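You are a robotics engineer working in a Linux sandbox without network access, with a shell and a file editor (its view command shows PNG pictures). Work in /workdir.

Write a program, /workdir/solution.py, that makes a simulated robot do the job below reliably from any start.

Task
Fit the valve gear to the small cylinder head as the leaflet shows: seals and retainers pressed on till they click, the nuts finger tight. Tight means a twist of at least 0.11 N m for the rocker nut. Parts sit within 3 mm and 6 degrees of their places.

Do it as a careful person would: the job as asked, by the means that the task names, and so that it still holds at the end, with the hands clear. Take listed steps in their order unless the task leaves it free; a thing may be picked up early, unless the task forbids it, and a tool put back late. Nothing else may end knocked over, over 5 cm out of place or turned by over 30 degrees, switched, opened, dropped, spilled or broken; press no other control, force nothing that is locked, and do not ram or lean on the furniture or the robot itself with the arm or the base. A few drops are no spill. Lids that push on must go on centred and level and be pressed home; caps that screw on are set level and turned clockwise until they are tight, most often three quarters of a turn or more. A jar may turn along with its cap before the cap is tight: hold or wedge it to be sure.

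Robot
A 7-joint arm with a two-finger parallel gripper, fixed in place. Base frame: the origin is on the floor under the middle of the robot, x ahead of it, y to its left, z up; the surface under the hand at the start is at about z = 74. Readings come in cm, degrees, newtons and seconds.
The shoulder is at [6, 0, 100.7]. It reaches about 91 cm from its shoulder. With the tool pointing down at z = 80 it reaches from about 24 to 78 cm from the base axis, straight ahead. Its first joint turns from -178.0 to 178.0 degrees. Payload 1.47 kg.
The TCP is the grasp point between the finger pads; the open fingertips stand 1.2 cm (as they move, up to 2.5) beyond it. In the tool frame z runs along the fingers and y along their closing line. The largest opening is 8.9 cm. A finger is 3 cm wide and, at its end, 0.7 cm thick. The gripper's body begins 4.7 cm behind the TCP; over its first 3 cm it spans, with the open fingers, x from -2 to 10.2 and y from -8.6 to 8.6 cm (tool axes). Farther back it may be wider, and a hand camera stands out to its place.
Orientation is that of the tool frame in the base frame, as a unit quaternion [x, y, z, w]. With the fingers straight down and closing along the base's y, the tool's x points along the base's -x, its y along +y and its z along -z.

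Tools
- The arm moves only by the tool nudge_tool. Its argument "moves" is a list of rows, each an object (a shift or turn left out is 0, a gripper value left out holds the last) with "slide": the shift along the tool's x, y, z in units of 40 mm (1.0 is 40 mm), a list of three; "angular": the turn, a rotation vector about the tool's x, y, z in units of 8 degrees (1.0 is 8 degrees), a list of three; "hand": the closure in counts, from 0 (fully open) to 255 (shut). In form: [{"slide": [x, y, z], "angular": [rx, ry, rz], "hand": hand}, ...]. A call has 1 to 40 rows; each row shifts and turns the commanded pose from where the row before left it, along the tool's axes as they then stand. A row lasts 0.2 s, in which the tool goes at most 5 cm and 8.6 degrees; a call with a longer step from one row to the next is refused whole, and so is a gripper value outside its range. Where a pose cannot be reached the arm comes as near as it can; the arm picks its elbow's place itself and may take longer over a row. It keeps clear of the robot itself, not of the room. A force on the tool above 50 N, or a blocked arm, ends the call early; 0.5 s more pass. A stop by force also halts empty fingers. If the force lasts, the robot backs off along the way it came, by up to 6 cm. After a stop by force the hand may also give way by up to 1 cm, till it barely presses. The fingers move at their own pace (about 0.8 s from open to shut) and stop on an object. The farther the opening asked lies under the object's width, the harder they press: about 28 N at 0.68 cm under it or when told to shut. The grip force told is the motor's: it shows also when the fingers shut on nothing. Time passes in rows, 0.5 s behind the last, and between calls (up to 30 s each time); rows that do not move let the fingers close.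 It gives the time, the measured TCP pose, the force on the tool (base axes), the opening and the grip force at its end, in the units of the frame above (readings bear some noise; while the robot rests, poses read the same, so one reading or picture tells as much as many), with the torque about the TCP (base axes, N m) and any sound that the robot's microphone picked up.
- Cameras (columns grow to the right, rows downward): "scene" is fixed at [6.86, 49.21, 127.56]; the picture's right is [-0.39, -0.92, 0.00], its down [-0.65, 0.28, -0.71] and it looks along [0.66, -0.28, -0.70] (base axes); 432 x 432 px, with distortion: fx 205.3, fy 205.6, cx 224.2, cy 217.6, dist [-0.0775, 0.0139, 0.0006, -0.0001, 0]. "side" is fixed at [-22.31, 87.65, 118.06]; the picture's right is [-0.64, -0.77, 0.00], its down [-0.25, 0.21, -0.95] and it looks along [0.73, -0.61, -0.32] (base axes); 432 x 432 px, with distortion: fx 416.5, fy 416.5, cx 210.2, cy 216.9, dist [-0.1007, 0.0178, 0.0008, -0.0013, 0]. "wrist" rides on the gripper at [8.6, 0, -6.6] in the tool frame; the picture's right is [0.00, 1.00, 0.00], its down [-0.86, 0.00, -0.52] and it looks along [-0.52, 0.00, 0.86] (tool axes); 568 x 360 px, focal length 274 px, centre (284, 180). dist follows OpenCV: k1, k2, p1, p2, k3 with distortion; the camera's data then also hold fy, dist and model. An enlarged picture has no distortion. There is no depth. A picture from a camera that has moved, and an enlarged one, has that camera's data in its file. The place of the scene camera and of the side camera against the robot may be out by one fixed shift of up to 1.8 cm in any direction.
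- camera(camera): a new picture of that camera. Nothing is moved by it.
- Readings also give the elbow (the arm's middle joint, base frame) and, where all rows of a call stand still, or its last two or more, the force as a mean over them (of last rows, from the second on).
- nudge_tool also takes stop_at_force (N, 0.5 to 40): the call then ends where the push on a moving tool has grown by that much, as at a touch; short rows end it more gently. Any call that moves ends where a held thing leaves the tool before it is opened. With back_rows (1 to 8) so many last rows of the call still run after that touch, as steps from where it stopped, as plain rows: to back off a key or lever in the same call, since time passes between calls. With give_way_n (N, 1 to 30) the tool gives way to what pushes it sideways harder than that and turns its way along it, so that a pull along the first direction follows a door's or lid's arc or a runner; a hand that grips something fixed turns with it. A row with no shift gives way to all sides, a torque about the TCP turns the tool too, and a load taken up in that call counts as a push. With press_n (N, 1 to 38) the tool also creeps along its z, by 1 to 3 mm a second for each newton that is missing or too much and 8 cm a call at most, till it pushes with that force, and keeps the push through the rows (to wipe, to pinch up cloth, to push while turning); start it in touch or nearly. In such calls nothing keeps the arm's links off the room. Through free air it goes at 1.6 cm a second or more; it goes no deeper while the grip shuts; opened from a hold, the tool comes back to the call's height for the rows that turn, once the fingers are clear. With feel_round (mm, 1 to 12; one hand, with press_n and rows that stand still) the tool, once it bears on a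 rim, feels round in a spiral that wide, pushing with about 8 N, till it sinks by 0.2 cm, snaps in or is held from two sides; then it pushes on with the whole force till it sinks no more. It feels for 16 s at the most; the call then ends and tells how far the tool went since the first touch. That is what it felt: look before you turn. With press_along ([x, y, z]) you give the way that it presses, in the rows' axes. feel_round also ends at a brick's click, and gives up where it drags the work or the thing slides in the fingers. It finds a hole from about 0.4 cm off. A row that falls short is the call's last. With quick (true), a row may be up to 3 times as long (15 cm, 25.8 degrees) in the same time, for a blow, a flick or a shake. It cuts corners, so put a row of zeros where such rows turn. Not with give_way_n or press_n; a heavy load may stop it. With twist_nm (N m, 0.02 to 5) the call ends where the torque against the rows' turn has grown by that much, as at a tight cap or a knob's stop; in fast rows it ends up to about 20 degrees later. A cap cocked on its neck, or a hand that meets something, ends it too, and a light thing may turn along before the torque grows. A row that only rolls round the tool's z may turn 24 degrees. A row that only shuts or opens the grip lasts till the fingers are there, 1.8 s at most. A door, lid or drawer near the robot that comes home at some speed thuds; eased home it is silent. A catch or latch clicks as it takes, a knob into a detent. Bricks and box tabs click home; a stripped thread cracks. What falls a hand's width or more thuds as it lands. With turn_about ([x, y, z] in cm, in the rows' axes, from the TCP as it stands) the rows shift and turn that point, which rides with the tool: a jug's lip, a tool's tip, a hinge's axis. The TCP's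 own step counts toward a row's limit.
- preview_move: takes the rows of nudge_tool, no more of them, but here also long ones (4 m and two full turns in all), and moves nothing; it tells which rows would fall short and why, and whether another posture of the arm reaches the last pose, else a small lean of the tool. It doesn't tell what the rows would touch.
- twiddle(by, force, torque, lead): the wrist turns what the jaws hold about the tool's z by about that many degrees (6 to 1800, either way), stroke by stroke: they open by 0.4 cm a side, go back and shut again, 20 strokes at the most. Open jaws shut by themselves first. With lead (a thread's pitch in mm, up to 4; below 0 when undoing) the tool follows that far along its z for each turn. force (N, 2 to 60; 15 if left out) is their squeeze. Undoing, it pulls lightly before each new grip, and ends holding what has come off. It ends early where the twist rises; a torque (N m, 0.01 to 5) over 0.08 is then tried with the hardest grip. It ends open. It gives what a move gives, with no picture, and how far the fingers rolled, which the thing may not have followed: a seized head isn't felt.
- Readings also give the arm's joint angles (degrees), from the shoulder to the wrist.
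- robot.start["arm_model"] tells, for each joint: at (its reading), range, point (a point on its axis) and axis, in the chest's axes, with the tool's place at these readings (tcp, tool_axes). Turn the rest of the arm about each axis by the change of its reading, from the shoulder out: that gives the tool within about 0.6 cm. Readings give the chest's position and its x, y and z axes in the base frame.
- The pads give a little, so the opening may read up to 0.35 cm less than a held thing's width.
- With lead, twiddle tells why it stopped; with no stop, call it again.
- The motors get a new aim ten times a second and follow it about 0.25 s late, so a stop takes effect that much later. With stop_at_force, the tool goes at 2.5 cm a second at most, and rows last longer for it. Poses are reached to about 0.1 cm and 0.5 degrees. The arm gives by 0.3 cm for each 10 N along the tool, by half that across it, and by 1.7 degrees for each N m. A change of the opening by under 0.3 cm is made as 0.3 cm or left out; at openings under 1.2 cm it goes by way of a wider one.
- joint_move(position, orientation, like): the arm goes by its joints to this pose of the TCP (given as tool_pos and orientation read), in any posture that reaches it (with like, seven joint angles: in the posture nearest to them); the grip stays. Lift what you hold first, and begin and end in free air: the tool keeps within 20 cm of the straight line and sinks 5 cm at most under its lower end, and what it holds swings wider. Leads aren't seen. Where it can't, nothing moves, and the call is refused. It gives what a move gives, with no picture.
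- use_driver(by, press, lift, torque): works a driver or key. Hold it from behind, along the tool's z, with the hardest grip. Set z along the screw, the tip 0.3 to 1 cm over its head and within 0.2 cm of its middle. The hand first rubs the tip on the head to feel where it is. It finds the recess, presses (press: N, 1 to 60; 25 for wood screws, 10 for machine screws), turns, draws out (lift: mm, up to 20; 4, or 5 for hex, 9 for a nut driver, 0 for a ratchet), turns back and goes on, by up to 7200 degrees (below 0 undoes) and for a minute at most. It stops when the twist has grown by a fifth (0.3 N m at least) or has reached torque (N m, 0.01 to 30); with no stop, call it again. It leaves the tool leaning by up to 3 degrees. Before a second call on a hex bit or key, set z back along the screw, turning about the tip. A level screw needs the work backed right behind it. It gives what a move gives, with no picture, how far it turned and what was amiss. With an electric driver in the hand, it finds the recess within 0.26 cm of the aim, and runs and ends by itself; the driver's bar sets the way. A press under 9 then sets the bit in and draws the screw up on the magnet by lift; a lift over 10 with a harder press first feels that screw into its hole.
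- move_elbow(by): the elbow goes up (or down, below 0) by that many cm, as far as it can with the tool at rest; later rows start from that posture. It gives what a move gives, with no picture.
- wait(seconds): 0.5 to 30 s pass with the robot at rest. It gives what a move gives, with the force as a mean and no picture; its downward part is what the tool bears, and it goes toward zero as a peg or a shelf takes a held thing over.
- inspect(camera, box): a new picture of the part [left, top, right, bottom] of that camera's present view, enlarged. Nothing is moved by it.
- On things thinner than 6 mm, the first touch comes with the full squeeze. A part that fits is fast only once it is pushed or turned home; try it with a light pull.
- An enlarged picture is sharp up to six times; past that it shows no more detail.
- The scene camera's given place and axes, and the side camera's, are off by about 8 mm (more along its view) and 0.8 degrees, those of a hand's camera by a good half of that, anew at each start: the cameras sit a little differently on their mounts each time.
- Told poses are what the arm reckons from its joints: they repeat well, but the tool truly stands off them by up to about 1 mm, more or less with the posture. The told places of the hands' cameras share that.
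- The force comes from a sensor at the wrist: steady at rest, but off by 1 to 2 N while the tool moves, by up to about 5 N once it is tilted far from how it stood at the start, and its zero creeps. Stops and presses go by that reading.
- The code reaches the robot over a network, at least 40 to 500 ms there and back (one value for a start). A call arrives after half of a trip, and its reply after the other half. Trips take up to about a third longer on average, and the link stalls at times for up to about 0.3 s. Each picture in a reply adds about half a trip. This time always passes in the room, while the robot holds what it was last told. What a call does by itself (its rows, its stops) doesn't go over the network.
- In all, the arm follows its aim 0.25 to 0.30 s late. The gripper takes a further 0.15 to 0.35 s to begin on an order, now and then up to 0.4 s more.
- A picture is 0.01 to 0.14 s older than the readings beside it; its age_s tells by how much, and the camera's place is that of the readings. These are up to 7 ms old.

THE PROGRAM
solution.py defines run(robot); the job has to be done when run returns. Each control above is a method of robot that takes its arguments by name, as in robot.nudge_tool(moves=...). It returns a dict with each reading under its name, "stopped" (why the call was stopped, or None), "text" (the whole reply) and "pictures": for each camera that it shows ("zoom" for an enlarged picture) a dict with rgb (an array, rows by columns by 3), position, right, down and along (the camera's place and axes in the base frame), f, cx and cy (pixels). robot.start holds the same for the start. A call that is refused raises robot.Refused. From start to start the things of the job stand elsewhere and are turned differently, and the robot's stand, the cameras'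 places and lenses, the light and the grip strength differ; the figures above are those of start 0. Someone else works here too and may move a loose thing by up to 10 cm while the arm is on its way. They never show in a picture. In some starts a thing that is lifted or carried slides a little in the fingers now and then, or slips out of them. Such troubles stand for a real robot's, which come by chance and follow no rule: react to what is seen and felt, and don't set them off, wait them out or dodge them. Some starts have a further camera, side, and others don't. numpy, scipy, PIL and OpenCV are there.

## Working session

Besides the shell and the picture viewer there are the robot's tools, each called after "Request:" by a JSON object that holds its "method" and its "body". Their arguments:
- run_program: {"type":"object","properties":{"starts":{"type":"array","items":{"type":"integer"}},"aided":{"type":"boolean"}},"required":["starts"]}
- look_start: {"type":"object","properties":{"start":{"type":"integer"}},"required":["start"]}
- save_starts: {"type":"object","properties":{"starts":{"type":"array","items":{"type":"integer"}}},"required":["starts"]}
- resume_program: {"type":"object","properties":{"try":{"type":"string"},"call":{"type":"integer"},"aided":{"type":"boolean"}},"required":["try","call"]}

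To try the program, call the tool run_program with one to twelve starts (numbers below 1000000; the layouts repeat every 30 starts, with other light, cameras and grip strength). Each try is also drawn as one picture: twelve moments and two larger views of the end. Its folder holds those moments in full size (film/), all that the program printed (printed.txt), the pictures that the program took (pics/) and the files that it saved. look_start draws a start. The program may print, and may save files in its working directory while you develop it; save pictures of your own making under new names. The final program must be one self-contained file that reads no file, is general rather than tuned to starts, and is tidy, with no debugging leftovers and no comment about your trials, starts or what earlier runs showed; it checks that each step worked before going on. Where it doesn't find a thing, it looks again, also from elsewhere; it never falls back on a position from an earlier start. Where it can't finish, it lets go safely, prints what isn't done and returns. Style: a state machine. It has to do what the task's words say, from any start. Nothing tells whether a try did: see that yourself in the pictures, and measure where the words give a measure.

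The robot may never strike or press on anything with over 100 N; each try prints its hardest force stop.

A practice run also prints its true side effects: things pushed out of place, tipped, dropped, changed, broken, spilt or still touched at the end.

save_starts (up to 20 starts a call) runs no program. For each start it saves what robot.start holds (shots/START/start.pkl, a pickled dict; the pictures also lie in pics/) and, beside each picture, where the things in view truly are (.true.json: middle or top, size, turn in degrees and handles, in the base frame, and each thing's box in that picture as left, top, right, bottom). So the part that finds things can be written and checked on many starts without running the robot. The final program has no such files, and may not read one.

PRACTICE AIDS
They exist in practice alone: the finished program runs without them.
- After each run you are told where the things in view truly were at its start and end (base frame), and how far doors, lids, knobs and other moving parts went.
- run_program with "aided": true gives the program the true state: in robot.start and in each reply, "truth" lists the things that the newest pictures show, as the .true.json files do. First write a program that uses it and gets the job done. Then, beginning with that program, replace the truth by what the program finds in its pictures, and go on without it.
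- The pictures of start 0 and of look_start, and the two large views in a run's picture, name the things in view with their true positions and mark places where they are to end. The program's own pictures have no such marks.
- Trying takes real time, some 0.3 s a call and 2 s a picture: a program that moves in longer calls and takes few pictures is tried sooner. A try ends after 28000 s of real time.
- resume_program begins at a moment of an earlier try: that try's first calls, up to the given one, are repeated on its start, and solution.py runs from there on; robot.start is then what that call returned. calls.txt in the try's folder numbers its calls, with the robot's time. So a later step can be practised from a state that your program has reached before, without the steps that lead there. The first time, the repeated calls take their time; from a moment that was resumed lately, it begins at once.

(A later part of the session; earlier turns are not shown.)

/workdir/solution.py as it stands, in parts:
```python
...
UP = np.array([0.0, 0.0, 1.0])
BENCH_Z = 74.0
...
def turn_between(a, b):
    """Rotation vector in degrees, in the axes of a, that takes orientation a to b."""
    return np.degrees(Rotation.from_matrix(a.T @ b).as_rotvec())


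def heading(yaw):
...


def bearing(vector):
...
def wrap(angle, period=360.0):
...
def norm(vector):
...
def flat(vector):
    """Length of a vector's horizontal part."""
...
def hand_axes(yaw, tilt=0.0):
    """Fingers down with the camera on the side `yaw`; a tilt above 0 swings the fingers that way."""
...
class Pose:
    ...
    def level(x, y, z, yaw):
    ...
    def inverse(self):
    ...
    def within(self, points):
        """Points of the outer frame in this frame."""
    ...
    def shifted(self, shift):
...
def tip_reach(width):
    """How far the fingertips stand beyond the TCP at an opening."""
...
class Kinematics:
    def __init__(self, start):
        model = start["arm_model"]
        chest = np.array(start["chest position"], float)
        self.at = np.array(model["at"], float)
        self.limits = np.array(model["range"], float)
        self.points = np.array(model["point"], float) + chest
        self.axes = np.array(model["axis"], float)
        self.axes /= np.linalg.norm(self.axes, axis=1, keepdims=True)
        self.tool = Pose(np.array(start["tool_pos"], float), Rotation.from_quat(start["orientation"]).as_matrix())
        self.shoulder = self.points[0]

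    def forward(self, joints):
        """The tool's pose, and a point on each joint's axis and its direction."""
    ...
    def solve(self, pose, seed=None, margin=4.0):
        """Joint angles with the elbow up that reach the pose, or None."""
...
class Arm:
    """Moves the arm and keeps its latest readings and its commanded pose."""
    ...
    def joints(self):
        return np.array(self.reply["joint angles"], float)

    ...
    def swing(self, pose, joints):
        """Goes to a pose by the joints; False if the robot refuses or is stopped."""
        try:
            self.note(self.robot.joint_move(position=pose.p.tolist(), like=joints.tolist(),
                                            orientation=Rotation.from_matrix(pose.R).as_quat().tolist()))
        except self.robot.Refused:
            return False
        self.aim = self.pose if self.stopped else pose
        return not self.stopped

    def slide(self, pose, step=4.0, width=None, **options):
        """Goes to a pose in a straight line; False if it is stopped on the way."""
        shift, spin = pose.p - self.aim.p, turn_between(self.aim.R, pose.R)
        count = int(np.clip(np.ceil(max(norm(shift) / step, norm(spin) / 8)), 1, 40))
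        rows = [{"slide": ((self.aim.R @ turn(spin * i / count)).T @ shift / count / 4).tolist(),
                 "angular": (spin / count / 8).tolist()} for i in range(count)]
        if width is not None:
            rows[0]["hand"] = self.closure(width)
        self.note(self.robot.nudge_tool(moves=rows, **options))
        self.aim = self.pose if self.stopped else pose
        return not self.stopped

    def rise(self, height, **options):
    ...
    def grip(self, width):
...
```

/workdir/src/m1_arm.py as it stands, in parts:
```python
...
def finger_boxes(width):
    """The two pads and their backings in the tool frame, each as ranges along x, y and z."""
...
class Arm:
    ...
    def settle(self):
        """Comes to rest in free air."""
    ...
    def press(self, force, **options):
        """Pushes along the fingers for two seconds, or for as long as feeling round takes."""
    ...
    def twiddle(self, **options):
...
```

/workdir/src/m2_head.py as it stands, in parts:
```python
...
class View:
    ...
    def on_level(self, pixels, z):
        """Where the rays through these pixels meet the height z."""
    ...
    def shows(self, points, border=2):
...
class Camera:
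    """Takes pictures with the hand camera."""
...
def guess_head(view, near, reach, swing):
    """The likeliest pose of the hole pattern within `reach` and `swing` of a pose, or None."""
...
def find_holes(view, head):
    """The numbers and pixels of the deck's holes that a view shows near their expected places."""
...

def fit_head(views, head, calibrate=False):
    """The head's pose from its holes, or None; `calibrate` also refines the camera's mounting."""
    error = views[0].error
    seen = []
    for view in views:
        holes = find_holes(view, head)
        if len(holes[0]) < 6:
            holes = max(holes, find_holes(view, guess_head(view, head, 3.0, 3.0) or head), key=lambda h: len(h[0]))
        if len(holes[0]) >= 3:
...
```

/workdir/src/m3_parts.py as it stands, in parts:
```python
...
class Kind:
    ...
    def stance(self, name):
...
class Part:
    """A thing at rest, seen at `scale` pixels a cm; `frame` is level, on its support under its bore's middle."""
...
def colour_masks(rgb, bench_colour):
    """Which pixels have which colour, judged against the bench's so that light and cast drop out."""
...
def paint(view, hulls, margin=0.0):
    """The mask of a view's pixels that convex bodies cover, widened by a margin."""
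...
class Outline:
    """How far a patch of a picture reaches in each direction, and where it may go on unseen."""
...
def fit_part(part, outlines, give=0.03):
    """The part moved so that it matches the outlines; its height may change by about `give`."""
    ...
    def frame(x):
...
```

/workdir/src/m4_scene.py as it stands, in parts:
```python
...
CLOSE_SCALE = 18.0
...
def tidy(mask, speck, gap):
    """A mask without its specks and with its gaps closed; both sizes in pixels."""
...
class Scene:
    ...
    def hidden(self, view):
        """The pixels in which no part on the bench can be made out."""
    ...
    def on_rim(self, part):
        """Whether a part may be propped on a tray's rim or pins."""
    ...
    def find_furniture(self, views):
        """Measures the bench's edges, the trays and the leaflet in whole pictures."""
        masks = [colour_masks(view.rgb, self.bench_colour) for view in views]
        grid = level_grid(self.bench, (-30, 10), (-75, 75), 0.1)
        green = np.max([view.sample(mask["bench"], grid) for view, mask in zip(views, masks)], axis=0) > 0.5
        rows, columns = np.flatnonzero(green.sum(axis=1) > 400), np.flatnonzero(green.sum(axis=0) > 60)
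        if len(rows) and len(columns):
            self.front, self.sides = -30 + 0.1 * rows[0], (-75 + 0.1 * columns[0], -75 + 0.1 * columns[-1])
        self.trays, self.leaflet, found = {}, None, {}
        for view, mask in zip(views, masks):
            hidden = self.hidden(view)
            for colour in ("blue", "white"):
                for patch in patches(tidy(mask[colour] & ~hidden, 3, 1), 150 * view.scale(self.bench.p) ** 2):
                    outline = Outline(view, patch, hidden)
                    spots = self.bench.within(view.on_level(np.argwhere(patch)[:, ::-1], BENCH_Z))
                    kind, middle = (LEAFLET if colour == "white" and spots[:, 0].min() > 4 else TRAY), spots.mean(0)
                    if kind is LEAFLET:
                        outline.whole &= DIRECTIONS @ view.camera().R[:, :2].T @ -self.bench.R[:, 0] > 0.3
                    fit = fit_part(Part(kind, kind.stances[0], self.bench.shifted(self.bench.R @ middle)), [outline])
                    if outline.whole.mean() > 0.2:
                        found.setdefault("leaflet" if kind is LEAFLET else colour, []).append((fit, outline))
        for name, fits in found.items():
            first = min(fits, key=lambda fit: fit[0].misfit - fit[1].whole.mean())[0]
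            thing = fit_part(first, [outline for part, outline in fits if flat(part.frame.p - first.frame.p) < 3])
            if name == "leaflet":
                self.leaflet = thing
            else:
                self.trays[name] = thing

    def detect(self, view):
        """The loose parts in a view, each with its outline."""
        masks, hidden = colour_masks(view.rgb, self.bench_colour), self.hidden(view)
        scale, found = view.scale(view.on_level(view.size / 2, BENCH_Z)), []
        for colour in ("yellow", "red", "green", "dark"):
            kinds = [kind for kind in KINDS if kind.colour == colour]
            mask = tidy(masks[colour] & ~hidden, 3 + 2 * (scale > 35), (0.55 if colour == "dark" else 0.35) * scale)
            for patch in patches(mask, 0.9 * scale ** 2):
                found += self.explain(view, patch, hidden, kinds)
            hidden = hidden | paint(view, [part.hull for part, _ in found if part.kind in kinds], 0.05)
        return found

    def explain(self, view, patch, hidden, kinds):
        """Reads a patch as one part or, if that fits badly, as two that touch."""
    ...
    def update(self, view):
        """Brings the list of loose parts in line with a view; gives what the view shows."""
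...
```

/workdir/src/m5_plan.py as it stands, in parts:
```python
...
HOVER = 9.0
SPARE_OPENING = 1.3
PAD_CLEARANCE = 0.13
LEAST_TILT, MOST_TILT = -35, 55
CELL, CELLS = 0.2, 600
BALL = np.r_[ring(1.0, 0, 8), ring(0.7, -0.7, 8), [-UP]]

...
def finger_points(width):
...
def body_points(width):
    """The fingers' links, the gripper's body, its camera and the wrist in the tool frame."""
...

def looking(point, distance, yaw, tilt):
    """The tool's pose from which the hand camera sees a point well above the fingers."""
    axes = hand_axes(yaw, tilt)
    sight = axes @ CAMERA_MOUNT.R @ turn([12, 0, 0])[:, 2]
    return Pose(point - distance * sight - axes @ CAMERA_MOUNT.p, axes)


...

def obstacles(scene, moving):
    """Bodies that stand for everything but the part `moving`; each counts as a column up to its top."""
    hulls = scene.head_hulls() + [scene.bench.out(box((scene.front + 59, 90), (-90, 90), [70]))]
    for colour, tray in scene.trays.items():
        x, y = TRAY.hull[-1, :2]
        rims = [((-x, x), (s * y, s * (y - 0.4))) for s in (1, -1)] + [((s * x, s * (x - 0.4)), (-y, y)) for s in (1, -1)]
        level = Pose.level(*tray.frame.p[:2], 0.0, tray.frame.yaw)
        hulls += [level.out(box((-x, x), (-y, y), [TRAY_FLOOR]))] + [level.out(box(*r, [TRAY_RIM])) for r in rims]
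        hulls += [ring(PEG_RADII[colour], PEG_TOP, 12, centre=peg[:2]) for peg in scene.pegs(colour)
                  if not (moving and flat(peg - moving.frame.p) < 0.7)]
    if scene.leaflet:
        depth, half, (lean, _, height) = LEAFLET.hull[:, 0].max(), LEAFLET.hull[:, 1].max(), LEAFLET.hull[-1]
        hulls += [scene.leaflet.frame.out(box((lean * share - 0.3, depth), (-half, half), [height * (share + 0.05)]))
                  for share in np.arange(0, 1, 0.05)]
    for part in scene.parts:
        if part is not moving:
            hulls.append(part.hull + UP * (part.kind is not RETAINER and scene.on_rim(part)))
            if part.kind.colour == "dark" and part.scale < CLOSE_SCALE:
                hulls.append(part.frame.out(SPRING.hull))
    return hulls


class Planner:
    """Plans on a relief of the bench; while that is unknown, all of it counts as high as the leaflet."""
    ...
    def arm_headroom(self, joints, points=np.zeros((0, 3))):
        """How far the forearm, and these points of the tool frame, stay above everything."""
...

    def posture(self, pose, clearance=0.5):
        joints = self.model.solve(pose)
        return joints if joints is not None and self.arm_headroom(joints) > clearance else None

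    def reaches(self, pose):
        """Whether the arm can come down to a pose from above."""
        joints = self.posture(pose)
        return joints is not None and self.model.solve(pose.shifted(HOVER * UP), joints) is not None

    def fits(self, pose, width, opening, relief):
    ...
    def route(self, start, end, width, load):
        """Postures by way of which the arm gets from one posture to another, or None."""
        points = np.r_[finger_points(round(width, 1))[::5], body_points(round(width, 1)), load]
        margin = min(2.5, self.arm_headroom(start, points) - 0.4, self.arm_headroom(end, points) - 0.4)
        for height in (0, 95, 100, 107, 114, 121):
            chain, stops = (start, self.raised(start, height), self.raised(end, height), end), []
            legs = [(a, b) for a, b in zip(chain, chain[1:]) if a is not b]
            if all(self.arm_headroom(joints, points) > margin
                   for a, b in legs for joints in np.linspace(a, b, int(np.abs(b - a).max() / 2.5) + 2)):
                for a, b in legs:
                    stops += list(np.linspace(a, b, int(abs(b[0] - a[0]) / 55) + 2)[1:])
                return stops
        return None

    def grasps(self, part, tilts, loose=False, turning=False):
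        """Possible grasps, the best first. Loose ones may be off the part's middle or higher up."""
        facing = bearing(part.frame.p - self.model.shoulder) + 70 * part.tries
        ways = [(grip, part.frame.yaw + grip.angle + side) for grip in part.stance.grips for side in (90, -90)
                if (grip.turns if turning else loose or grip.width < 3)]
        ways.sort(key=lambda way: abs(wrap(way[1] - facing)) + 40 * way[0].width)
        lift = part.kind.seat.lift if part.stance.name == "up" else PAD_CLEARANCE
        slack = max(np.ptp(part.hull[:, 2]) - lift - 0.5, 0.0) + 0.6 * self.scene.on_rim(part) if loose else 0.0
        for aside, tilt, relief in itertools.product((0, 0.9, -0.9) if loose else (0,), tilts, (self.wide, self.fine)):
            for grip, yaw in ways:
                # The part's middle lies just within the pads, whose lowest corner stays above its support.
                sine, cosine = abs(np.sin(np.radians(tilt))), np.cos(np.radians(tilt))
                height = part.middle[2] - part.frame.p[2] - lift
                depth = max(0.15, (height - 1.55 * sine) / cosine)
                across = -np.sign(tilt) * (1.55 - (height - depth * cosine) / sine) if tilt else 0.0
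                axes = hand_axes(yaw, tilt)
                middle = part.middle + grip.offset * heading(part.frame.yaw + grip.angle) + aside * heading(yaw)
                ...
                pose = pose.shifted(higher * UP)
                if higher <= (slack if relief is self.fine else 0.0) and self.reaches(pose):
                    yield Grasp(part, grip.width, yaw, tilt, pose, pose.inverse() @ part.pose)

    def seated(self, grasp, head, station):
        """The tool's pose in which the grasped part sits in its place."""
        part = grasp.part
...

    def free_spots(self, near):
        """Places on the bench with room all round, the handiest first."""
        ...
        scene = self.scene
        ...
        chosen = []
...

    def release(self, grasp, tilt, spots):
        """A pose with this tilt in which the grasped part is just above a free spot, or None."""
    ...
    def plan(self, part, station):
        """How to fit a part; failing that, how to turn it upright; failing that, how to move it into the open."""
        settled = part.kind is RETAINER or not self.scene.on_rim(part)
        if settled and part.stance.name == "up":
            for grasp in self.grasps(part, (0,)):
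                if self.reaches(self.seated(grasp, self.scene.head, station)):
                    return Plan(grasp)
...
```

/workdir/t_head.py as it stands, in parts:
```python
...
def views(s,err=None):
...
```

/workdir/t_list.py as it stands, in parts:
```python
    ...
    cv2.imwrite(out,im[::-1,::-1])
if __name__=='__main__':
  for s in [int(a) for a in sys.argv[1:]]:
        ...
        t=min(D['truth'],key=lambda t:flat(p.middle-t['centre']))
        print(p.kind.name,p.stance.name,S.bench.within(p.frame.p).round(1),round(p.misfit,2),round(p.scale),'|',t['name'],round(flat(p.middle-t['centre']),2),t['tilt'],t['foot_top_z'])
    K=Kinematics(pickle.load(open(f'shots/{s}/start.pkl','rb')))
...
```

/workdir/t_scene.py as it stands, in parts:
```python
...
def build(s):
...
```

View /workdir/v/a.png

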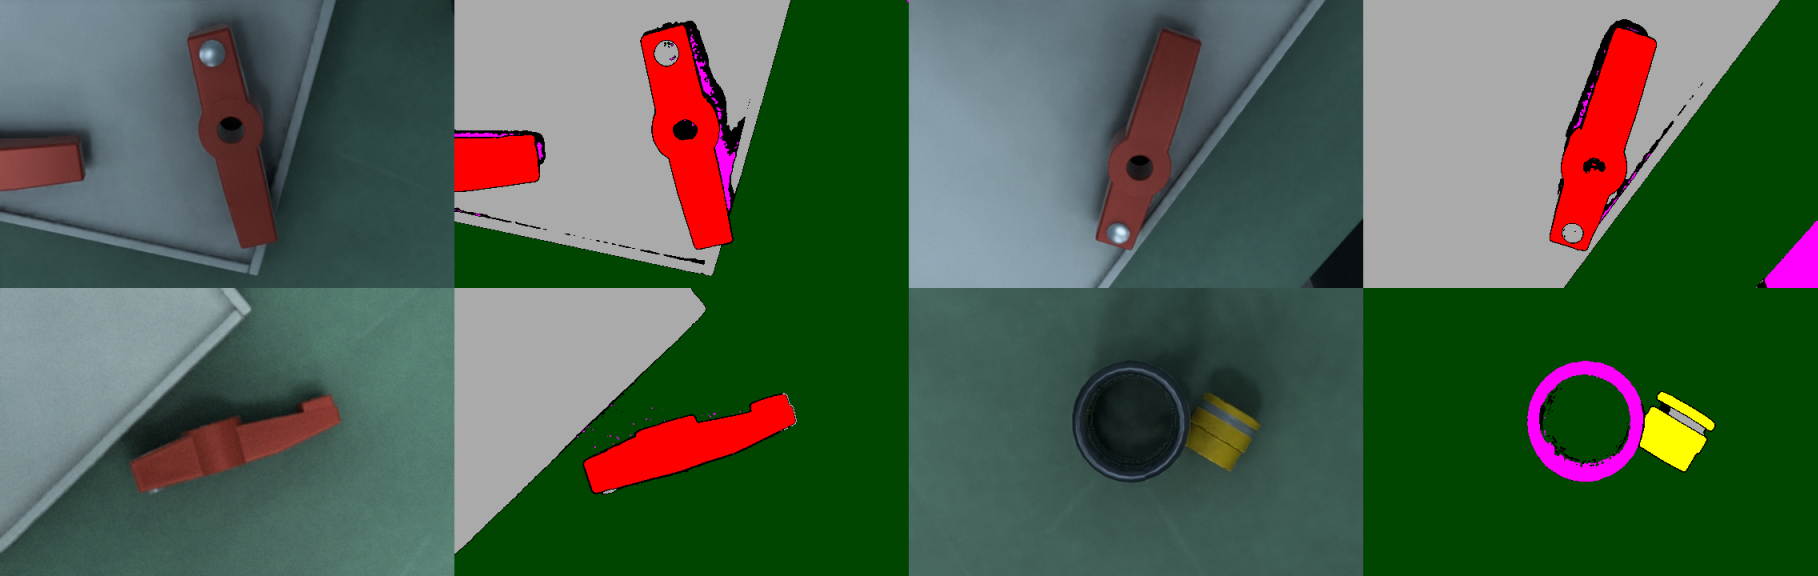

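```bash
cd /workdir && python3 - <<'E'
p='src/m4_scene.py'; s=open(p).read()
s=s.replace('''                found += self.explain(view, patch, hidden, kinds)
''','''                for part, outline in self.explain(view, patch, hidden, kinds):
                    shape = paint(view, [part.hull])
                    if (shape & patch).sum() > 0.45 * shape.sum():
                        found.append((part, outline))
''')
s=s.replace('''    def detect(self, view):''','''    def trays_moved(self, view):
        """Whether a view contradicts the known places of the trays."""
        masks = colour_masks(view.rgb, self.bench_colour)
        hulls = [tray.hull for tray in self.trays.values()]
        wrong = masks["bench"] & paint(view, hulls) | (masks["blue"] | masks["white"]) & ~paint(view, hulls)
        wrong &= ~self.hidden(view) & ~paint(view, [part.hull for part in self.parts], 0.5)
        scale = view.scale(view.on_level(view.size / 2, BENCH_Z))
        return tidy(wrong, 0.9 * scale, 1).sum() > 6 * scale ** 2

    def detect(self, view):''')
open(p,'w').write(s)

p='src/m5_plan.py'; s=open(p).read()
s=s.replace('''    def posture(self, pose, clearance=0.5):
        joints = self.model.solve(pose)
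        return joints if joints is not None and self.arm_headroom(joints) > clearance else None

    def reaches(self, pose):
        """Whether the arm can come down to a pose from above."""
        joints = self.posture(pose)
        return joints is not None and self.model.solve(pose.shifted(HOVER * UP), joints) is not None
''','''    def reaches(self, pose, margin=EASY_MARGIN):
        """Whether the arm can come down to a pose from above with its joints `margin` within their ranges."""
        above = self.model.solve(pose.shifted(HOVER * UP), margin=margin)
        joints = None if above is None else self.model.solve(pose, above, margin)
        return joints is not None and self.arm_headroom(joints) > 0.5
''')
s=s.replace('''LEAST_TILT, MOST_TILT = -35, 55
''','''LEAST_TILT, MOST_TILT = -35, 55
EASY_MARGIN, LEAST_MARGIN = 16.0, 4.0
''')
s=s.replace('''        for aside, tilt, relief in itertools.product((0, 0.9, -0.9) if loose else (0,), tilts, (self.wide, self.fine)):
''','''        for margin, aside, tilt, relief in itertools.product((EASY_MARGIN, LEAST_MARGIN), (0, 0.9, -0.9)[:1 + 2 * loose],
                                                             tilts, (self.wide, self.fine)):
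''')
s=s.replace("else 0.0) and self.reaches(pose):","else 0.0) and self.reaches(pose, margin):")
s=s.replace('''        """How to fit a part; failing that, how to turn it upright; failing that, how to move it into the open."""
        settled = part.kind is RETAINER or not self.scene.on_rim(part)
''','''        """How to fit a part at a station, else how to turn it upright, else how to move it into the open."""
        settled = station is not None and (part.kind is RETAINER or not self.scene.on_rim(part))
''')
s=s.replace("if self.reaches(self.seated(grasp, self.scene.head, station)):","if self.reaches(self.seated(grasp, self.scene.head, station), LEAST_MARGIN):")
open(p,'w').write(s)
E
cat > src/m6_job.py <<'E'
# ---------------------------------------------------------------------------------------------
# The job
# ---------------------------------------------------------------------------------------------

STEPS = ([(GREEN_SEAL if port == "EX" else YELLOW_SEAL, station) for station, port in enumerate(PORTS)]
         + list(itertools.product((SPRING, RETAINER, ROCKER, NUT), range(len(STATIONS)))))
SURVEYS = ((-30, 0, 30), (-45, -15, 0, 15, 45))
TOUCH_FORCE = 6.0
CLICK_FORCES = (26, 32, 37)
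NUT_TORQUE, NUT_LEAD = 0.2, 1.25
MOST_LOOKS = 24


class Setback(Exception):
    """A step did not work out, but the job can go on."""


class Job:
    """A state machine: each state is a method that does one step and returns the next state."""

    def __init__(self, robot):
        self.arm = Arm(robot)
        self.camera = Camera(robot, self.arm)
        self.shoulder = self.arm.model.shoulder
        self.head = self.scene = None
        self.steps = list(STEPS)
        self.part = self.plan = self.grasp = None
        self.in_the_way = self.tight = False
        self.looks = self.searches = 0
        self.faults = []

    def run(self):
        state = self.find_head
        while state:
            try:
                state = state()
            except Setback as setback:
                print(f"Setback: {setback}.")
                state = self.recover

    # ----- moving and looking

    @property
    def kind(self):
        return self.steps[0][0]

    @property
    def station(self):
        return self.steps[0][1]

    def planner(self, moving=None):
        return Planner(self.arm.model, self.scene, moving)

    def holding(self):
        return self.grasp is not None and abs(self.arm.width - self.grasp.width) < 0.35

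    def check_hold(self):
        if self.grasp and not self.holding():
            raise Setback(f"the {self.grasp.part.kind.name} is no longer held")

    def travel(self, pose, planner):
        """Goes to a pose through free air; False if there is no way to it."""
        arm = self.arm
        joints = arm.model.solve(pose, margin=EASY_MARGIN)
        joints = arm.model.solve(pose) if joints is None else joints
        load = self.grasp.load if self.grasp else np.zeros((0, 3))
        stops = None if joints is None else planner.route(arm.joints, joints, arm.width, load)
        for stop in stops or ():
            arrived = arm.swing(pose if stop is stops[-1] else arm.model.forward(stop)[0], stop)
            self.check_hold()
            if not arrived:
                return False
        return stops is not None

    def go_above(self, pose, height, planner):
        if not self.travel(pose.shifted(height * UP), planner):
            raise Setback("there is no way to the next place")

    def look_from(self, poses):
        """Goes to the first of these poses that is in free air and within reach."""
        planner = self.planner()
        for pose in poses:
            joints = self.arm.model.solve(pose, margin=10.0)
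            if joints is not None and planner.arm_headroom(joints, hand_points(self.arm.width)) > 2.0:
                if self.travel(pose, planner):
                    return True
        return False

    def look_at(self, point, distance, yaw=None, tilts=(19, 30, 8, 41, 0, 52)):
        outward = bearing(point - self.shoulder)
        yaws = [outward + spin for spin in (0, 50, -50, 100, -100)]
        return self.look_from(looking(point, distance + more, side, tilt) for tilt in tilts for more in (0, 8)
                              for side in ([] if yaw is None else [yaw]) + yaws)

    # ----- states: finding things

    def find_head(self):
        self.searches += 1
        self.arm.rise(max(0.0, 112 - self.arm.pose.p[2]))
        first = bearing(self.arm.pose.p - self.shoulder)
        for side in first + np.array([0, 45, -45, 90, -90]):
            point = np.r_[(self.shoulder + 52 * heading(side))[:2], DECK_Z]
            for _ in range(3):
                if not self.look_at(point, 52, tilts=(27, 35, 43)):
                    break
                view = self.camera.view()
                head = guess_head(view, Pose.level(*point, bearing(point - self.shoulder)), 45, 90)
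                if head is None:
                    break
                point, close = head.p, self.camera.view(head.p, 14)
                head = fit_head([close], head)
                if head is not None and len(find_holes(close, head)[0]) >= 8:
                    self.head = head
                    return self.survey
        return self.give_up("the cylinder head was not found")

    def survey(self):
        """Looks over the whole bench; the first time, it also measures how the camera is mounted."""
        camera, head = self.camera, self.head
        whole, tiles, rolls = [], [], []
        for y in SURVEYS[self.searches % 2 == 0]:
            if self.look_at(head.out([0, y, BENCH_Z - DECK_Z]), 56, head.yaw, (25, 32, 39, 46)):
                whole.append(camera.view())
                tiles += [camera.view(head.out([x, y, BENCH_Z - DECK_Z]), 15) for x in (-12, 12)]
        if self.look_at(head.out([18, 0, BENCH_Z - DECK_Z]), 62, head.yaw, (44, 52, 36)):
            whole.append(camera.view())
        for yaw in head.yaw + np.array([-120, 0, 120]) if self.scene is None else ():
            above = np.r_[head.p[:2], 105.0]
            if self.look_from(Pose(above + out * heading(yaw), hand_axes(yaw, tilt))
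                              for out, tilt in ((3, 0), (0, 10), (-3, 20))):
                rolls.append(camera.view())
        head = fit_head(whole + rolls + [view for view in tiles if view.shows(head.out(HOLES)).all()], head, bool(rolls))
        if head is None:
            return self.find_head if self.searches < 5 else self.give_up("the cylinder head was not found again")
        scene = Scene(head, whole[len(whole) // 2 - 1])
        scene.find_furniture(whole)
        if self.scene:
            scene.stacks, scene.parts = self.scene.stacks, self.scene.parts
        self.head, self.scene = head, scene
        for view in tiles:
            scene.update(view)
        return self.choose

    def search(self):
        self.searches += 1
        return self.survey if self.searches <= 4 else self.give_up(f"no {self.kind.name} was found")

    def choose(self):
        if not self.steps:
            return self.check_rockers
        if self.looks >= MOST_LOOKS:
            return self.give_up(f"no {self.kind.name} could be fitted")
        parts = [part for part in self.scene.parts
                 if part.kind is self.kind or part.kind.colour == self.kind.colour and part.scale < CLOSE_SCALE]
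        if not parts:
            return self.search
        self.part, self.in_the_way = min(parts, key=lambda part: (
            part.tries + 3 * (part.kind is not self.kind), flat(part.frame.p - self.arm.pose.p))), False
        return self.examine

    def examine(self):
        """Looks closely at the chosen part and plans what to do with it."""
        scene, part = self.scene, self.part
        self.looks += 1
        if not self.look_at(part.middle, 30):
            part.tries += 1
            return self.choose
        view = self.camera.view(part.middle, 7)
        if scene.trays_moved(view):
            return self.survey
        near = [seen for seen, _ in scene.update(view)
                if seen.kind.colour == part.kind.colour and flat(seen.frame.p - part.frame.p) < 2.0]
        if not near:
            scene.parts = [other for other in scene.parts if other is not part]
            scene.update(self.camera.view(part.middle, 14))
            return self.choose
        part = self.part = min(near, key=lambda seen: flat(seen.frame.p - part.frame.p))
        if part.kind is not self.kind and not self.in_the_way:
            return self.choose
        self.plan = self.planner(part).plan(part, None if self.in_the_way else self.station)
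        if self.plan:
            return self.pick
        part.tries += 1
        others = [other for other in scene.parts if other is not part and flat(other.frame.p - part.frame.p) < 9]
        if self.in_the_way or not others:
            return self.choose
        self.part = min(others, key=lambda other: flat(other.frame.p - part.frame.p) + 3 * other.tries)
        self.in_the_way = True
        return self.examine

    # ----- states: picking up and setting down

    def pick(self):
        arm, part, grasp = self.arm, self.part, self.plan.grasp
        part.tries += 1
        arm.grip(grasp.opening)
        self.go_above(grasp.pose, HOVER, self.planner())
        if grasp.tilt == 0 and not self.centre_on(grasp):
            return self.examine
        if not arm.slide(grasp.pose.shifted(HOVER * UP)) or not arm.slide(grasp.pose, 0.5, stop_at_force=TOUCH_FORCE):
            if arm.pose.p[2] > grasp.pose.p[2] + 0.25:
                arm.slide(grasp.pose.shifted(HOVER * UP))
                return self.choose
            arm.rise(0.15)
        arm.grip(0)
        self.grasp = grasp
        if not self.holding():
            self.grasp = None
            arm.grip(grasp.opening)
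            arm.rise(HOVER)
            return self.choose
        self.scene.parts.remove(part)
        arm.rise(HOVER)
        self.check_hold()
        return self.set_down if self.plan.release else self.bring

    def centre_on(self, grasp):
        """Corrects a grasp by a picture from just above it; False if the part isn't as expected."""
        part = grasp.part
        view = self.camera.view(part.middle, 2 + np.ptp(part.kind.hull, axis=0).max() / 2)
        for seen, outline in self.scene.detect(view):
            if seen.kind.colour == part.kind.colour and flat(seen.frame.p - part.frame.p) < 0.7:
                if self.plan.release:
                    return True
                if seen.kind is not part.kind or seen.stance is not part.stance:
                    return False
                pose = fit_part(part, [outline]).pose
                if part.kind.rims:
                    pose = find_top(view, pose, part.kind, 0.2)[0]
                grasp.pose = grasp.pose.shifted((pose.p - part.pose.p) * [1, 1, 0])
                grasp.part = part.at(Pose.level(*part.frame.p, pose.yaw))
                return True
        return False

    def set_down(self):
        """Puts the held part on the bench, turned as planned."""
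        arm, grasp, pose = self.arm, self.grasp, self.plan.release
        self.go_above(pose, HOVER, self.planner())
        arm.slide(pose, 0.5, stop_at_force=TOUCH_FORCE)
        self.check_hold()
        middle = pose.out(grasp.load.mean(axis=0))
        self.let_go()
        arm.rise(HOVER)
        self.part = Part(grasp.part.kind, grasp.part.kind.stances[0], Pose.level(*middle[:2], BENCH_Z, 0))
        self.scene.parts.append(self.part)
        self.in_the_way = False
        return self.examine

    def put_back(self):
        """Plans to set the held part down as it is, so that it can be taken afresh."""
        planner = self.planner()
        self.plan.release = planner.release(self.grasp, self.grasp.tilt, planner.free_spots(self.arm.pose.p))
        return self.set_down if self.plan.release else self.give_up("there is no room to set a part down")

    def let_go(self):
        self.arm.grip(self.grasp.opening)
        self.grasp = None

    # ----- states: fitting

    def seated(self, above=0.0):
        return seated(self.plan.grasp, self.head, self.station).shifted(above * UP)

    def bring(self):
        """Carries the part to its post and measures both the head and the part in the fingers."""
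        seat, grasp = self.kind.seat, self.grasp
        self.go_above(self.seated(), STUD_TIP + 3.0 - seat.z, self.planner())
        self.arm.slide(self.seated(seat.tip + 1.0 - seat.z))
        view = self.camera.view()
        self.check_hold()
        head = fit_head([view], self.head)
        if head is None:
            raise Setback("the head is not where it was")
        self.head = head
        if self.kind.rims:
            expected = view.tool @ grasp.held
            pose, strength = find_top(self.camera.view(expected.out(UP * self.kind.height), 2.0), expected, self.kind, 0.5)
            if strength < 1.8 or norm(pose.p - expected.p) > 0.2:
                self.arm.rise(4.0)
                return self.put_back
            grasp.held = view.tool.inverse() @ pose
        return self.thread

    def thread(self):
        """Lowers the part over its post, feeling round where it catches."""
        arm, seat = self.arm, self.kind.seat
        above, end = self.seated(seat.tip + 0.6 - seat.z), self.seated(seat.waits)
        arm.heard = ""
        arm.slide(above)
        for attempt in range(4):
            arm.rise(end.p[2] - 0.15 - arm.aim.p[2], step=0.3, stop_at_force=TOUCH_FORCE)
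            self.check_hold()
            if arm.pose.p[2] < end.p[2] + 0.13:
                if self.kind is NUT:
                    return self.tighten
                self.let_go()
                return self.feel_seat
            if attempt < 3:
                arm.press(10, feel_round=2 + attempt)
                arm.rise(0.4)
                arm.settle()
        arm.rise(above.p[2] + 4.0 - arm.aim.p[2])
        self.check_hold()
        return self.put_back

    def tighten(self):
        self.grasp, self.tight = None, False
        for _ in range(6):
            self.arm.twiddle(by=720, force=15, torque=NUT_TORQUE, lead=NUT_LEAD)
            self.tight = "torque asked" in self.arm.stopped
            if self.tight or self.arm.width < 2.1:
                break
        return self.feel_seat

    def feel_seat(self):
        """Sets the fingertips on the part to see how high it sits, and presses it home if it is to click."""
        arm, kind, seat = self.arm, self.kind, self.kind.seat
        top = self.head.out([seat.x, STATIONS[self.station], seat.z + kind.height + tip_reach(seat.gap)])
        touch = Pose(top, self.seated().R)
        arm.rise(top[2] + seat.waits + 0.7 - arm.aim.p[2])
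        arm.slide(touch.shifted((seat.waits + 0.7) * UP))
        arm.grip(seat.gap)
        arm.slide(touch.shifted(-0.5 * UP), 0.15, stop_at_force=TOUCH_FORCE)
        height = arm.pose.p[2] - top[2]
        for force in CLICK_FORCES if seat.clicks and -0.25 < height < 0.6 else ():
            if "snap" not in arm.heard:
                arm.press(force)
        arm.rise(2.5)
        arm.grip(3.0)
        arm.rise(DECK_Z + STUD_TIP + 7.0 - arm.aim.p[2])
        arm.settle()
        if height <= -0.25:
            raise Setback(f"the {kind.name} is not on its post")
        self.scene.stacks[self.station].append(kind)
        if not ("snap" in arm.heard if seat.clicks else height < 0.25 and (self.tight or kind is not NUT)):
            return self.give_up(f"a {kind.name} did not go home")
        station = self.steps.pop(0)[1]
        self.looks = self.searches = 0
        if kind is ROCKER and not self.straighten(station):
            return self.give_up("a rocker arm does not point at its valve")
        return self.choose

    def straighten(self, station):
        """Turns a rocker arm on its stud until it points at the valve; False if it doesn't."""
        arm, seat = self.arm, ROCKER.seat
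        place = Pose.level(*self.head.out([seat.x, STATIONS[station], seat.z]), self.head.yaw)
        for _ in range(3):
            rocker = Part(ROCKER, ROCKER.stances[0], place)
            if not self.look_at(rocker.middle, 24, self.head.yaw):
                return False
            rocker = self.scene.measure(self.camera.view(rocker.middle, 6), rocker)
            if rocker is None:
                return False
            error = wrap(rocker.frame.yaw - self.head.yaw)
            if abs(error) < 3.0:
                return True
            pose = Pose(place.p + (seat.lift + tip_reach(2.15)) * UP, hand_axes(rocker.frame.yaw))
            arm.grip(2.15 + SPARE_OPENING)
            self.go_above(pose, HOVER, self.planner())
            if arm.slide(pose, 0.5, stop_at_force=TOUCH_FORCE):
                arm.grip(0)
                arm.slide(Pose(pose.p, hand_axes(self.head.yaw)))
                arm.grip(2.15 + SPARE_OPENING)
            arm.slide(Pose(pose.p + HOVER * UP, arm.aim.R))
        return False

    # ----- states: ending

    def check_rockers(self):
        if not all([self.straighten(station) for station in range(len(STATIONS))]):
            return self.give_up("a rocker arm does not point at its valve")
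        print("The valve gear is fitted.")
        return None

    def recover(self):
        """Gets the hand clear and empty, then looks at everything again."""
        self.looks += 2
        if self.looks > MOST_LOOKS:
            return self.give_up("it met too many setbacks")
        if not self.holding():
            self.grasp = None
            self.arm.grip(max(self.arm.width, 3.0))
        self.arm.rise(np.clip(DECK_Z + STUD_TIP + 8.0 - self.arm.pose.p[2], 1.0, 12.0), stop_at_force=15)
        self.arm.settle()
        return self.put_back if self.grasp else self.survey

    def give_up(self, reason):
        """Sets down what is held and tells what isn't done."""
        if self.holding():
            self.arm.rise(BENCH_Z - self.arm.aim.p[2], step=0.8, stop_at_force=TOUCH_FORCE)
            self.let_go()
            self.arm.rise(HOVER)
        left = ", ".join(f"{kind.name} {station + 1}" for kind, station in self.steps)
        print(f"Stopped, as {reason}." + (f" Not done: {left}." if left else ""))
        return None


def run(robot):
    Job(robot).run()
E
python3 - <<'E'
p='/workdir/src/m5_plan.py'; s=open(p).read()
a=s.index("    def seated(self, grasp, head, station):"); b=s.index("    def free_spots")
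s=s[:a]+s[b:]
s=s.replace('''def obstacles(scene, moving):''','''def seated(grasp, head, station):
    """The tool's pose in which the grasped part sits in its place."""
    part = grasp.part
    axes = hand_axes(head.yaw + (grasp.yaw - part.frame.yaw if part.kind is ROCKER else 0.0))
    return Pose(head.out([part.kind.seat.x, STATIONS[station], part.kind.seat.z]) - axes @ grasp.held.p, axes)


def obstacles(scene, moving):''')
s=s.replace("self.reaches(self.seated(","self.reaches(seated(")
s=s.replace('''def looking(point''','''def hand_points(width):
    return np.r_[finger_points(round(width, 1))[::5], body_points(round(width, 1))]


def looking(point''')
s=s.replace("points = np.r_[finger_points(round(width, 1))[::5], body_points(round(width, 1)), load]","points = np.r_[hand_points(width), load]")
open(p,'w').write(s)
p='/workdir/src/m4_scene.py'; s=open(p).read()
s+='''
    def measure(self, view, part):
        """A coloured part fitted to the patch that a view shows in its place, or None."""
        scale, fingers = view.scale(part.middle), [view.tool.out(box(*ranges)) for ranges in finger_boxes(view.width)]
        mask = tidy(colour_masks(view.rgb, self.bench_colour)[part.kind.colour], 3, 0.35 * scale)
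        patch = mask & paint(view, [part.hull], 1.5)
        if patch.sum() < 0.3 * paint(view, [part.hull]).sum():
            return None
        return fit_part(part, [Outline(view, patch, paint(view, fingers, 0.15))])
'''
open(p,'w').write(s)
E
cat > src/dbg.py <<'E'


# ======== DEV ONLY ========
import pickle as _pk, time as _tm, traceback as _tb
np.set_printoptions(suppress=True, linewidth=200, precision=2)
_log = None
def L(*a):
    print(*a, file=_log, flush=True)
def _name(st): return getattr(st, '__name__', str(st))
_J = {}
def _hf(p):
    j = _J['j']
    return np.round(j.head.within(p), 2) if j.head is not None else np.round(p, 2)
def _desc(p): return f"{p.kind.name}/{p.stance.name} at{np.round(_J['j'].scene.bench.within(p.frame.p),2)} yaw{p.frame.yaw:.0f} mf{p.misfit:.2f} tr{p.tries}"
class _Spy:
    def __init__(s, robot): s.r = robot; s.start = robot.start; s.Refused = robot.Refused; s.n = 0; s.pics = 0; s.truth = []
    def __getattr__(s, name):
        def call(**k):
            try: r = getattr(s.r, name)(**k)
            except s.r.Refused as e:
                L('    REFUSED', name, str(e)[:300]); raise
            s.n += 1
            if 'truth' in r and r.get('pictures'): s.truth = r['truth']
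            if name in ('camera', 'inspect'): s.pics += 1; return r
            opts = {a: b for a, b in k.items() if a not in ('moves', 'position', 'orientation', 'like')}
            if name == 'nudge_tool' and 'hand' in k['moves'][0]: opts['hand'] = round(8.88 * (1 - k['moves'][0]['hand'] / 255), 2)
            ex = {a: r[a] for a in ('heard', 'fingers rolled', 'the tool went since the first touch') if r.get(a) is not None}
            if r.get('stopped'): ex['stop'] = r['stopped'][:110]
            if name == 'joint_move': ex['dq'] = int(np.abs(np.array(r['joint angles']) - k['like']).max())
            if name != 'wait' or ex: L(f"    c{s.n} t{r['time']} {name[:5]}{opts or ''} p{_hf(np.array(r['tool_pos']))} w{r['width']} F{r['ft_force']} {ex or ''}")
            return r
        return call
_view0 = Camera.view
def _view(self, point=None, half=0.0):
    v = _view0(self, point, half); n = self.robot.pics
    L(f"    pic{n} half{half:.1f}")
    _pk.dump(dict(rgb=cv2.imencode('.png', v.rgb)[1], f=v.f, c=v.centre, tool=(v.tool.p, v.tool.R), width=v.width, error=v.error.copy(), truth=self.robot.truth, state=_J.get('state')), open(f'v{n:03d}.pkl', 'wb'))
    return v
Camera.view = _view
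_top0 = find_top
def find_top(view, pose, kind, reach):
    p, st = _top0(view, pose, kind, reach); L(f"    find_top {kind.name} shift(tool){view.tool.R.T @ (p.p - pose.p)} strength {st:.2f}"); return p, st
_fh0 = fit_head
def fit_head(views, head, calibrate=False):
    h = _fh0(views, head, calibrate)
    L('    fit_head', None if h is None else (h.p.round(2), round(h.yaw, 2), 'shift', head.within(h.p).round(2), [len(find_holes(v, h)[0]) for v in views]), views[0].error if calibrate else ''); return h
_up0 = Scene.update
def _up(self, view):
    f = _up0(self, view)
    if _J.get('state') != 'survey': L('    sees', '; '.join(_desc(p) for p, _ in f))
    return f
Scene.update = _up
_me0 = Scene.measure
def _me(self, view, part):
    r = _me0(self, view, part); L('    measure', r and (_desc(r), round(wrap(r.frame.yaw - self.head.yaw), 1))); return r
Scene.measure = _me
def _dump(job):
    sc = job.scene
    d = lambda p: (p.kind.name, p.kind.stances.index(p.stance), p.frame.p, p.frame.yaw, p.misfit, p.scale, p.tries)
    return dict(head=(job.head.p, job.head.yaw), colour=sc.bench_colour, front=sc.front, sides=sc.sides, trays={k: d(v) for k, v in sc.trays.items()}, leaflet=sc.leaflet and d(sc.leaflet), parts=[d(p) for p in sc.parts], stacks=[[k.name for k in st] for st in sc.stacks], error=job.camera.error.copy(), slants=job.camera.slants, left=len(job.steps), joints=job.arm.joints)
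def run(robot):
    global _log
    _log = open('log.txt', 'w'); spy = _Spy(robot); job = _J['j'] = Job(spy)
    state = job.find_head; dumps = []
    if 'PREPARE' in globals(): state = PREPARE(job) or state
    while state:
        _J['state'] = _name(state); t0 = _tm.process_time()
        L(f"== {_name(state)} c{spy.n} step{20 - len(job.steps)} looks{job.looks}")
        if job.scene and _name(state) == 'examine':
            dumps.append((spy.n, spy.pics, _dump(job))); _pk.dump(dumps, open('scenes.pkl', 'wb')); L('    part', _desc(job.part))
        try:
            was = _name(state); state = state()
            if was == 'survey' and job.scene:
                sc = job.scene
                L('    scene', sc.front, sc.sides, [_desc(t) for t in sc.trays.values()], sc.leaflet and _desc(sc.leaflet), [sum(p.kind is k for p in sc.parts) for k in KINDS])
            if _name(state) == 'pick':
                g = job.plan.grasp; rel = job.plan.release
                L(f"    plan tilt{g.tilt} yaw{wrap(g.yaw - bearing(g.pose.p - job.shoulder)):.0f} r{flat(g.pose.p - job.shoulder):.0f} w{g.width} held{g.held.p}", rel and f"-> {_hf(rel.p)} tilt{np.degrees(np.arcsin(rel.R[2, 0])):.0f}")
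                if spy.truth:
                    t = min(spy.truth, key=lambda t: flat(np.array(t['centre']) - g.part.middle)); L('    truth', t['name'], np.round(t['centre'] - g.part.middle, 2), t.get('yaw'), t.get('tilt'), t.get('foot_top_z'))
        except Setback as e:
            L('  SETBACK', e); print(f'Setback c{spy.n}:', e); state = job.recover
        except Exception:
            L(_tb.format_exc()); raise
        if _tm.process_time() - t0 > 6: L(f'    cpu {_tm.process_time() - t0:.1f}')
        if 'STOP' in globals() and STOP(job, state): break
    L('END', len(job.steps)); print('END left', len(job.steps), 'calls', spy.n, 'pics', spy.pics, 't', job.arm.reply['time'])
E
cat > build.sh <<'E'
#!/bin/bash
# build.sh [final | dev [extra.py]]
cd /workdir
cat src/m[0-6]_*.py > solution.py
if [ "$1" != final ]; then cat src/dbg.py $2 >> solution.py; fi
python3 -c "import ast;ast.parse(open('solution.py').read())" && wc -l solution.py
E
chmod +x build.sh; for f in src/m[0-5]_*.py; do tail -c 3 $f | xxd | head -1; done; echo "def STOP(job,state): return len(job.steps)<=17" > src/x.py; ./build.sh dev src/x.py
```

```text
1588 solution.pybash: xxd: command not found
bash: xxd: command not found
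bash: xxd: command not found
bash: xxd: command not found
bash: xxd: command not found
bash: xxd: command not found
```

```bash
cd /workdir && cat > build.sh <<'E'
#!/bin/bash
# build.sh [final | dev [extra.py]]
cd /workdir
python3 - "$@" <<'P'
import sys,glob,ast
s='\n\n\n'.join(open(f).read().strip('\n') for f in sorted(glob.glob('src/m[0-6]_*.py')))+'\n'
if sys.argv[1]!='final': s+=open('src/dbg.py').read()+''.join(open(f).read() for f in sys.argv[2:])
ast.parse(s); open('solution.py','w').write(s); print(s.count('\n'),'lines')
P
E
./build.sh dev src/x.py; python3 t_plan.py 0 8 13
```

```text
1595 lines
0 20 3.2 nut/side r50 mv(-20,6->54); nut/side r42 mv(40,-25->-34); nut/side r48 mv(45,-33->-29); nut/side r65 mv(45,45->-29); roc/up* r39 mv(0,53->0); roc/up* r33 mv(0,-59->0); roc/up r34 mv(0,151->0); yel/up r82 mv(35,-3->35) 1.5s; spr/up r77 mv(20,1->20) 1.1s
8 20 3.1 nut/side r68 mv(-25,116->49); nut/side r41 mv(50,119->-24); gre/up r46 mv(0,7->0); roc/up r68 fit(0,-88); roc/up r76 mv(20,-61->20); nut/side r41 mv(20,27->20); nut/side r37 mv(45,40->-29); yel/side r74 NONE; spr/up r74 mv(20,2->20) 1.2s; gre/up r74 mv(20,-7->20) 1.2s
13 20 2.2 nut/side r80 mv(45,-31->-29); nut/side r68 mv(0,-43->0); ret/down r52 mv(55,-131->-35); roc/up r86 mv(50,26->50); roc/side r70 mv(45,21->-30); roc/up r79 mv(20,-2->20); nut/side r62 mv(45,49->-29); roc/up* r73 mv(20,-38->20); nut/side r72 mv(20,-46->20); ret/down r51 mv(55,-109->-35); spr/up r72 mv(20,7->20) 1.1s
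```

Request:
{"method": "run_program", "body": {"starts": [0], "aided": true}}

```text
start 0: the program ran to its end; ended at 243 s after 150 calls; force stops 0; side effects: none; picture: runs/021_start0/film.png
truly, at the start (base frame, cm): checking spring middle [45.9, 65.3, 76.2], turned 179.0 degrees; rocker arm middle [40.7, -17.3, 75.6], turned -63.0 degrees; checking spring middle [59.3, 45.5, 76.2], turned 45.0 degrees; rocker arm middle [59.6, -6.0, 74.8], turned 48.0 degrees; checking spring middle [34.4, 30.5, 76.2], turned 127.0 degrees; rocker arm middle [37.5, 11.8, 74.8], turned -8.0 degrees; checking spring middle [40.4, 31.5, 76.2], turned 177.0 degrees; rocker arm middle [37.9, -8.7, 75.6], turned 17.0 degrees; stem seal middle [31.7, 51.6, 74.7], turned -170.0 degrees; spring retainer middle [45.0, 56.1, 75.8], turned -90.0 degrees; rocker nut middle [47.1, -24.1, 74.8], turned -164.0 degrees; stem seal middle [60.6, 60.9, 74.7], turned -39.0 degrees; spring retainer middle [45.0, 50.7, 75.8], turned -90.0 degrees; rocker nut middle [67.9, -19.4, 74.8], turned 107.0 degrees; stem seal middle [62.4, 35.9, 74.7], turned 154.0 degrees; spring retainer middle [45.0, 45.3, 75.8], turned -90.0 degrees
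truly, at the end (base frame, cm): checking spring middle [45.9, 65.3, 76.2], turned 179.0 degrees; rocker arm middle [40.7, -17.3, 75.6], turned -63.0 degrees; checking spring middle [59.3, 45.5, 76.2], turned 45.0 degrees; rocker arm middle [59.6, -6.0, 74.8], turned 48.0 degrees; checking spring middle [34.4, 30.5, 76.2], turned 127.0 degrees; rocker arm middle [37.5, 11.8, 74.8], turned -8.0 degrees; checking spring middle [40.4, 31.5, 76.2], turned 177.0 degrees; rocker arm middle [37.9, -8.7, 75.6], turned 17.0 degrees; stem seal middle [31.7, 51.6, 74.7], turned -170.0 degrees; spring retainer middle [45.0, 56.1, 75.8], turned -90.0 degrees; rocker nut middle [47.1, -24.1, 74.8], turned -164.0 degrees; stem seal middle [47.4, 22.9, 82.3], turned -170.0 degrees; spring retainer middle [45.0, 50.7, 75.8], turned -90.0 degrees; rocker nut middle [67.9, -19.4, 74.8], turned 107.0 degrees; stem seal middle [47.4, 17.1, 82.3], turned 125.0 degrees; spring retainer middle [45.0, 45.3, 75.8], turned -90.0 degrees
END left 17 calls 150 pics 28 t 243.2
```

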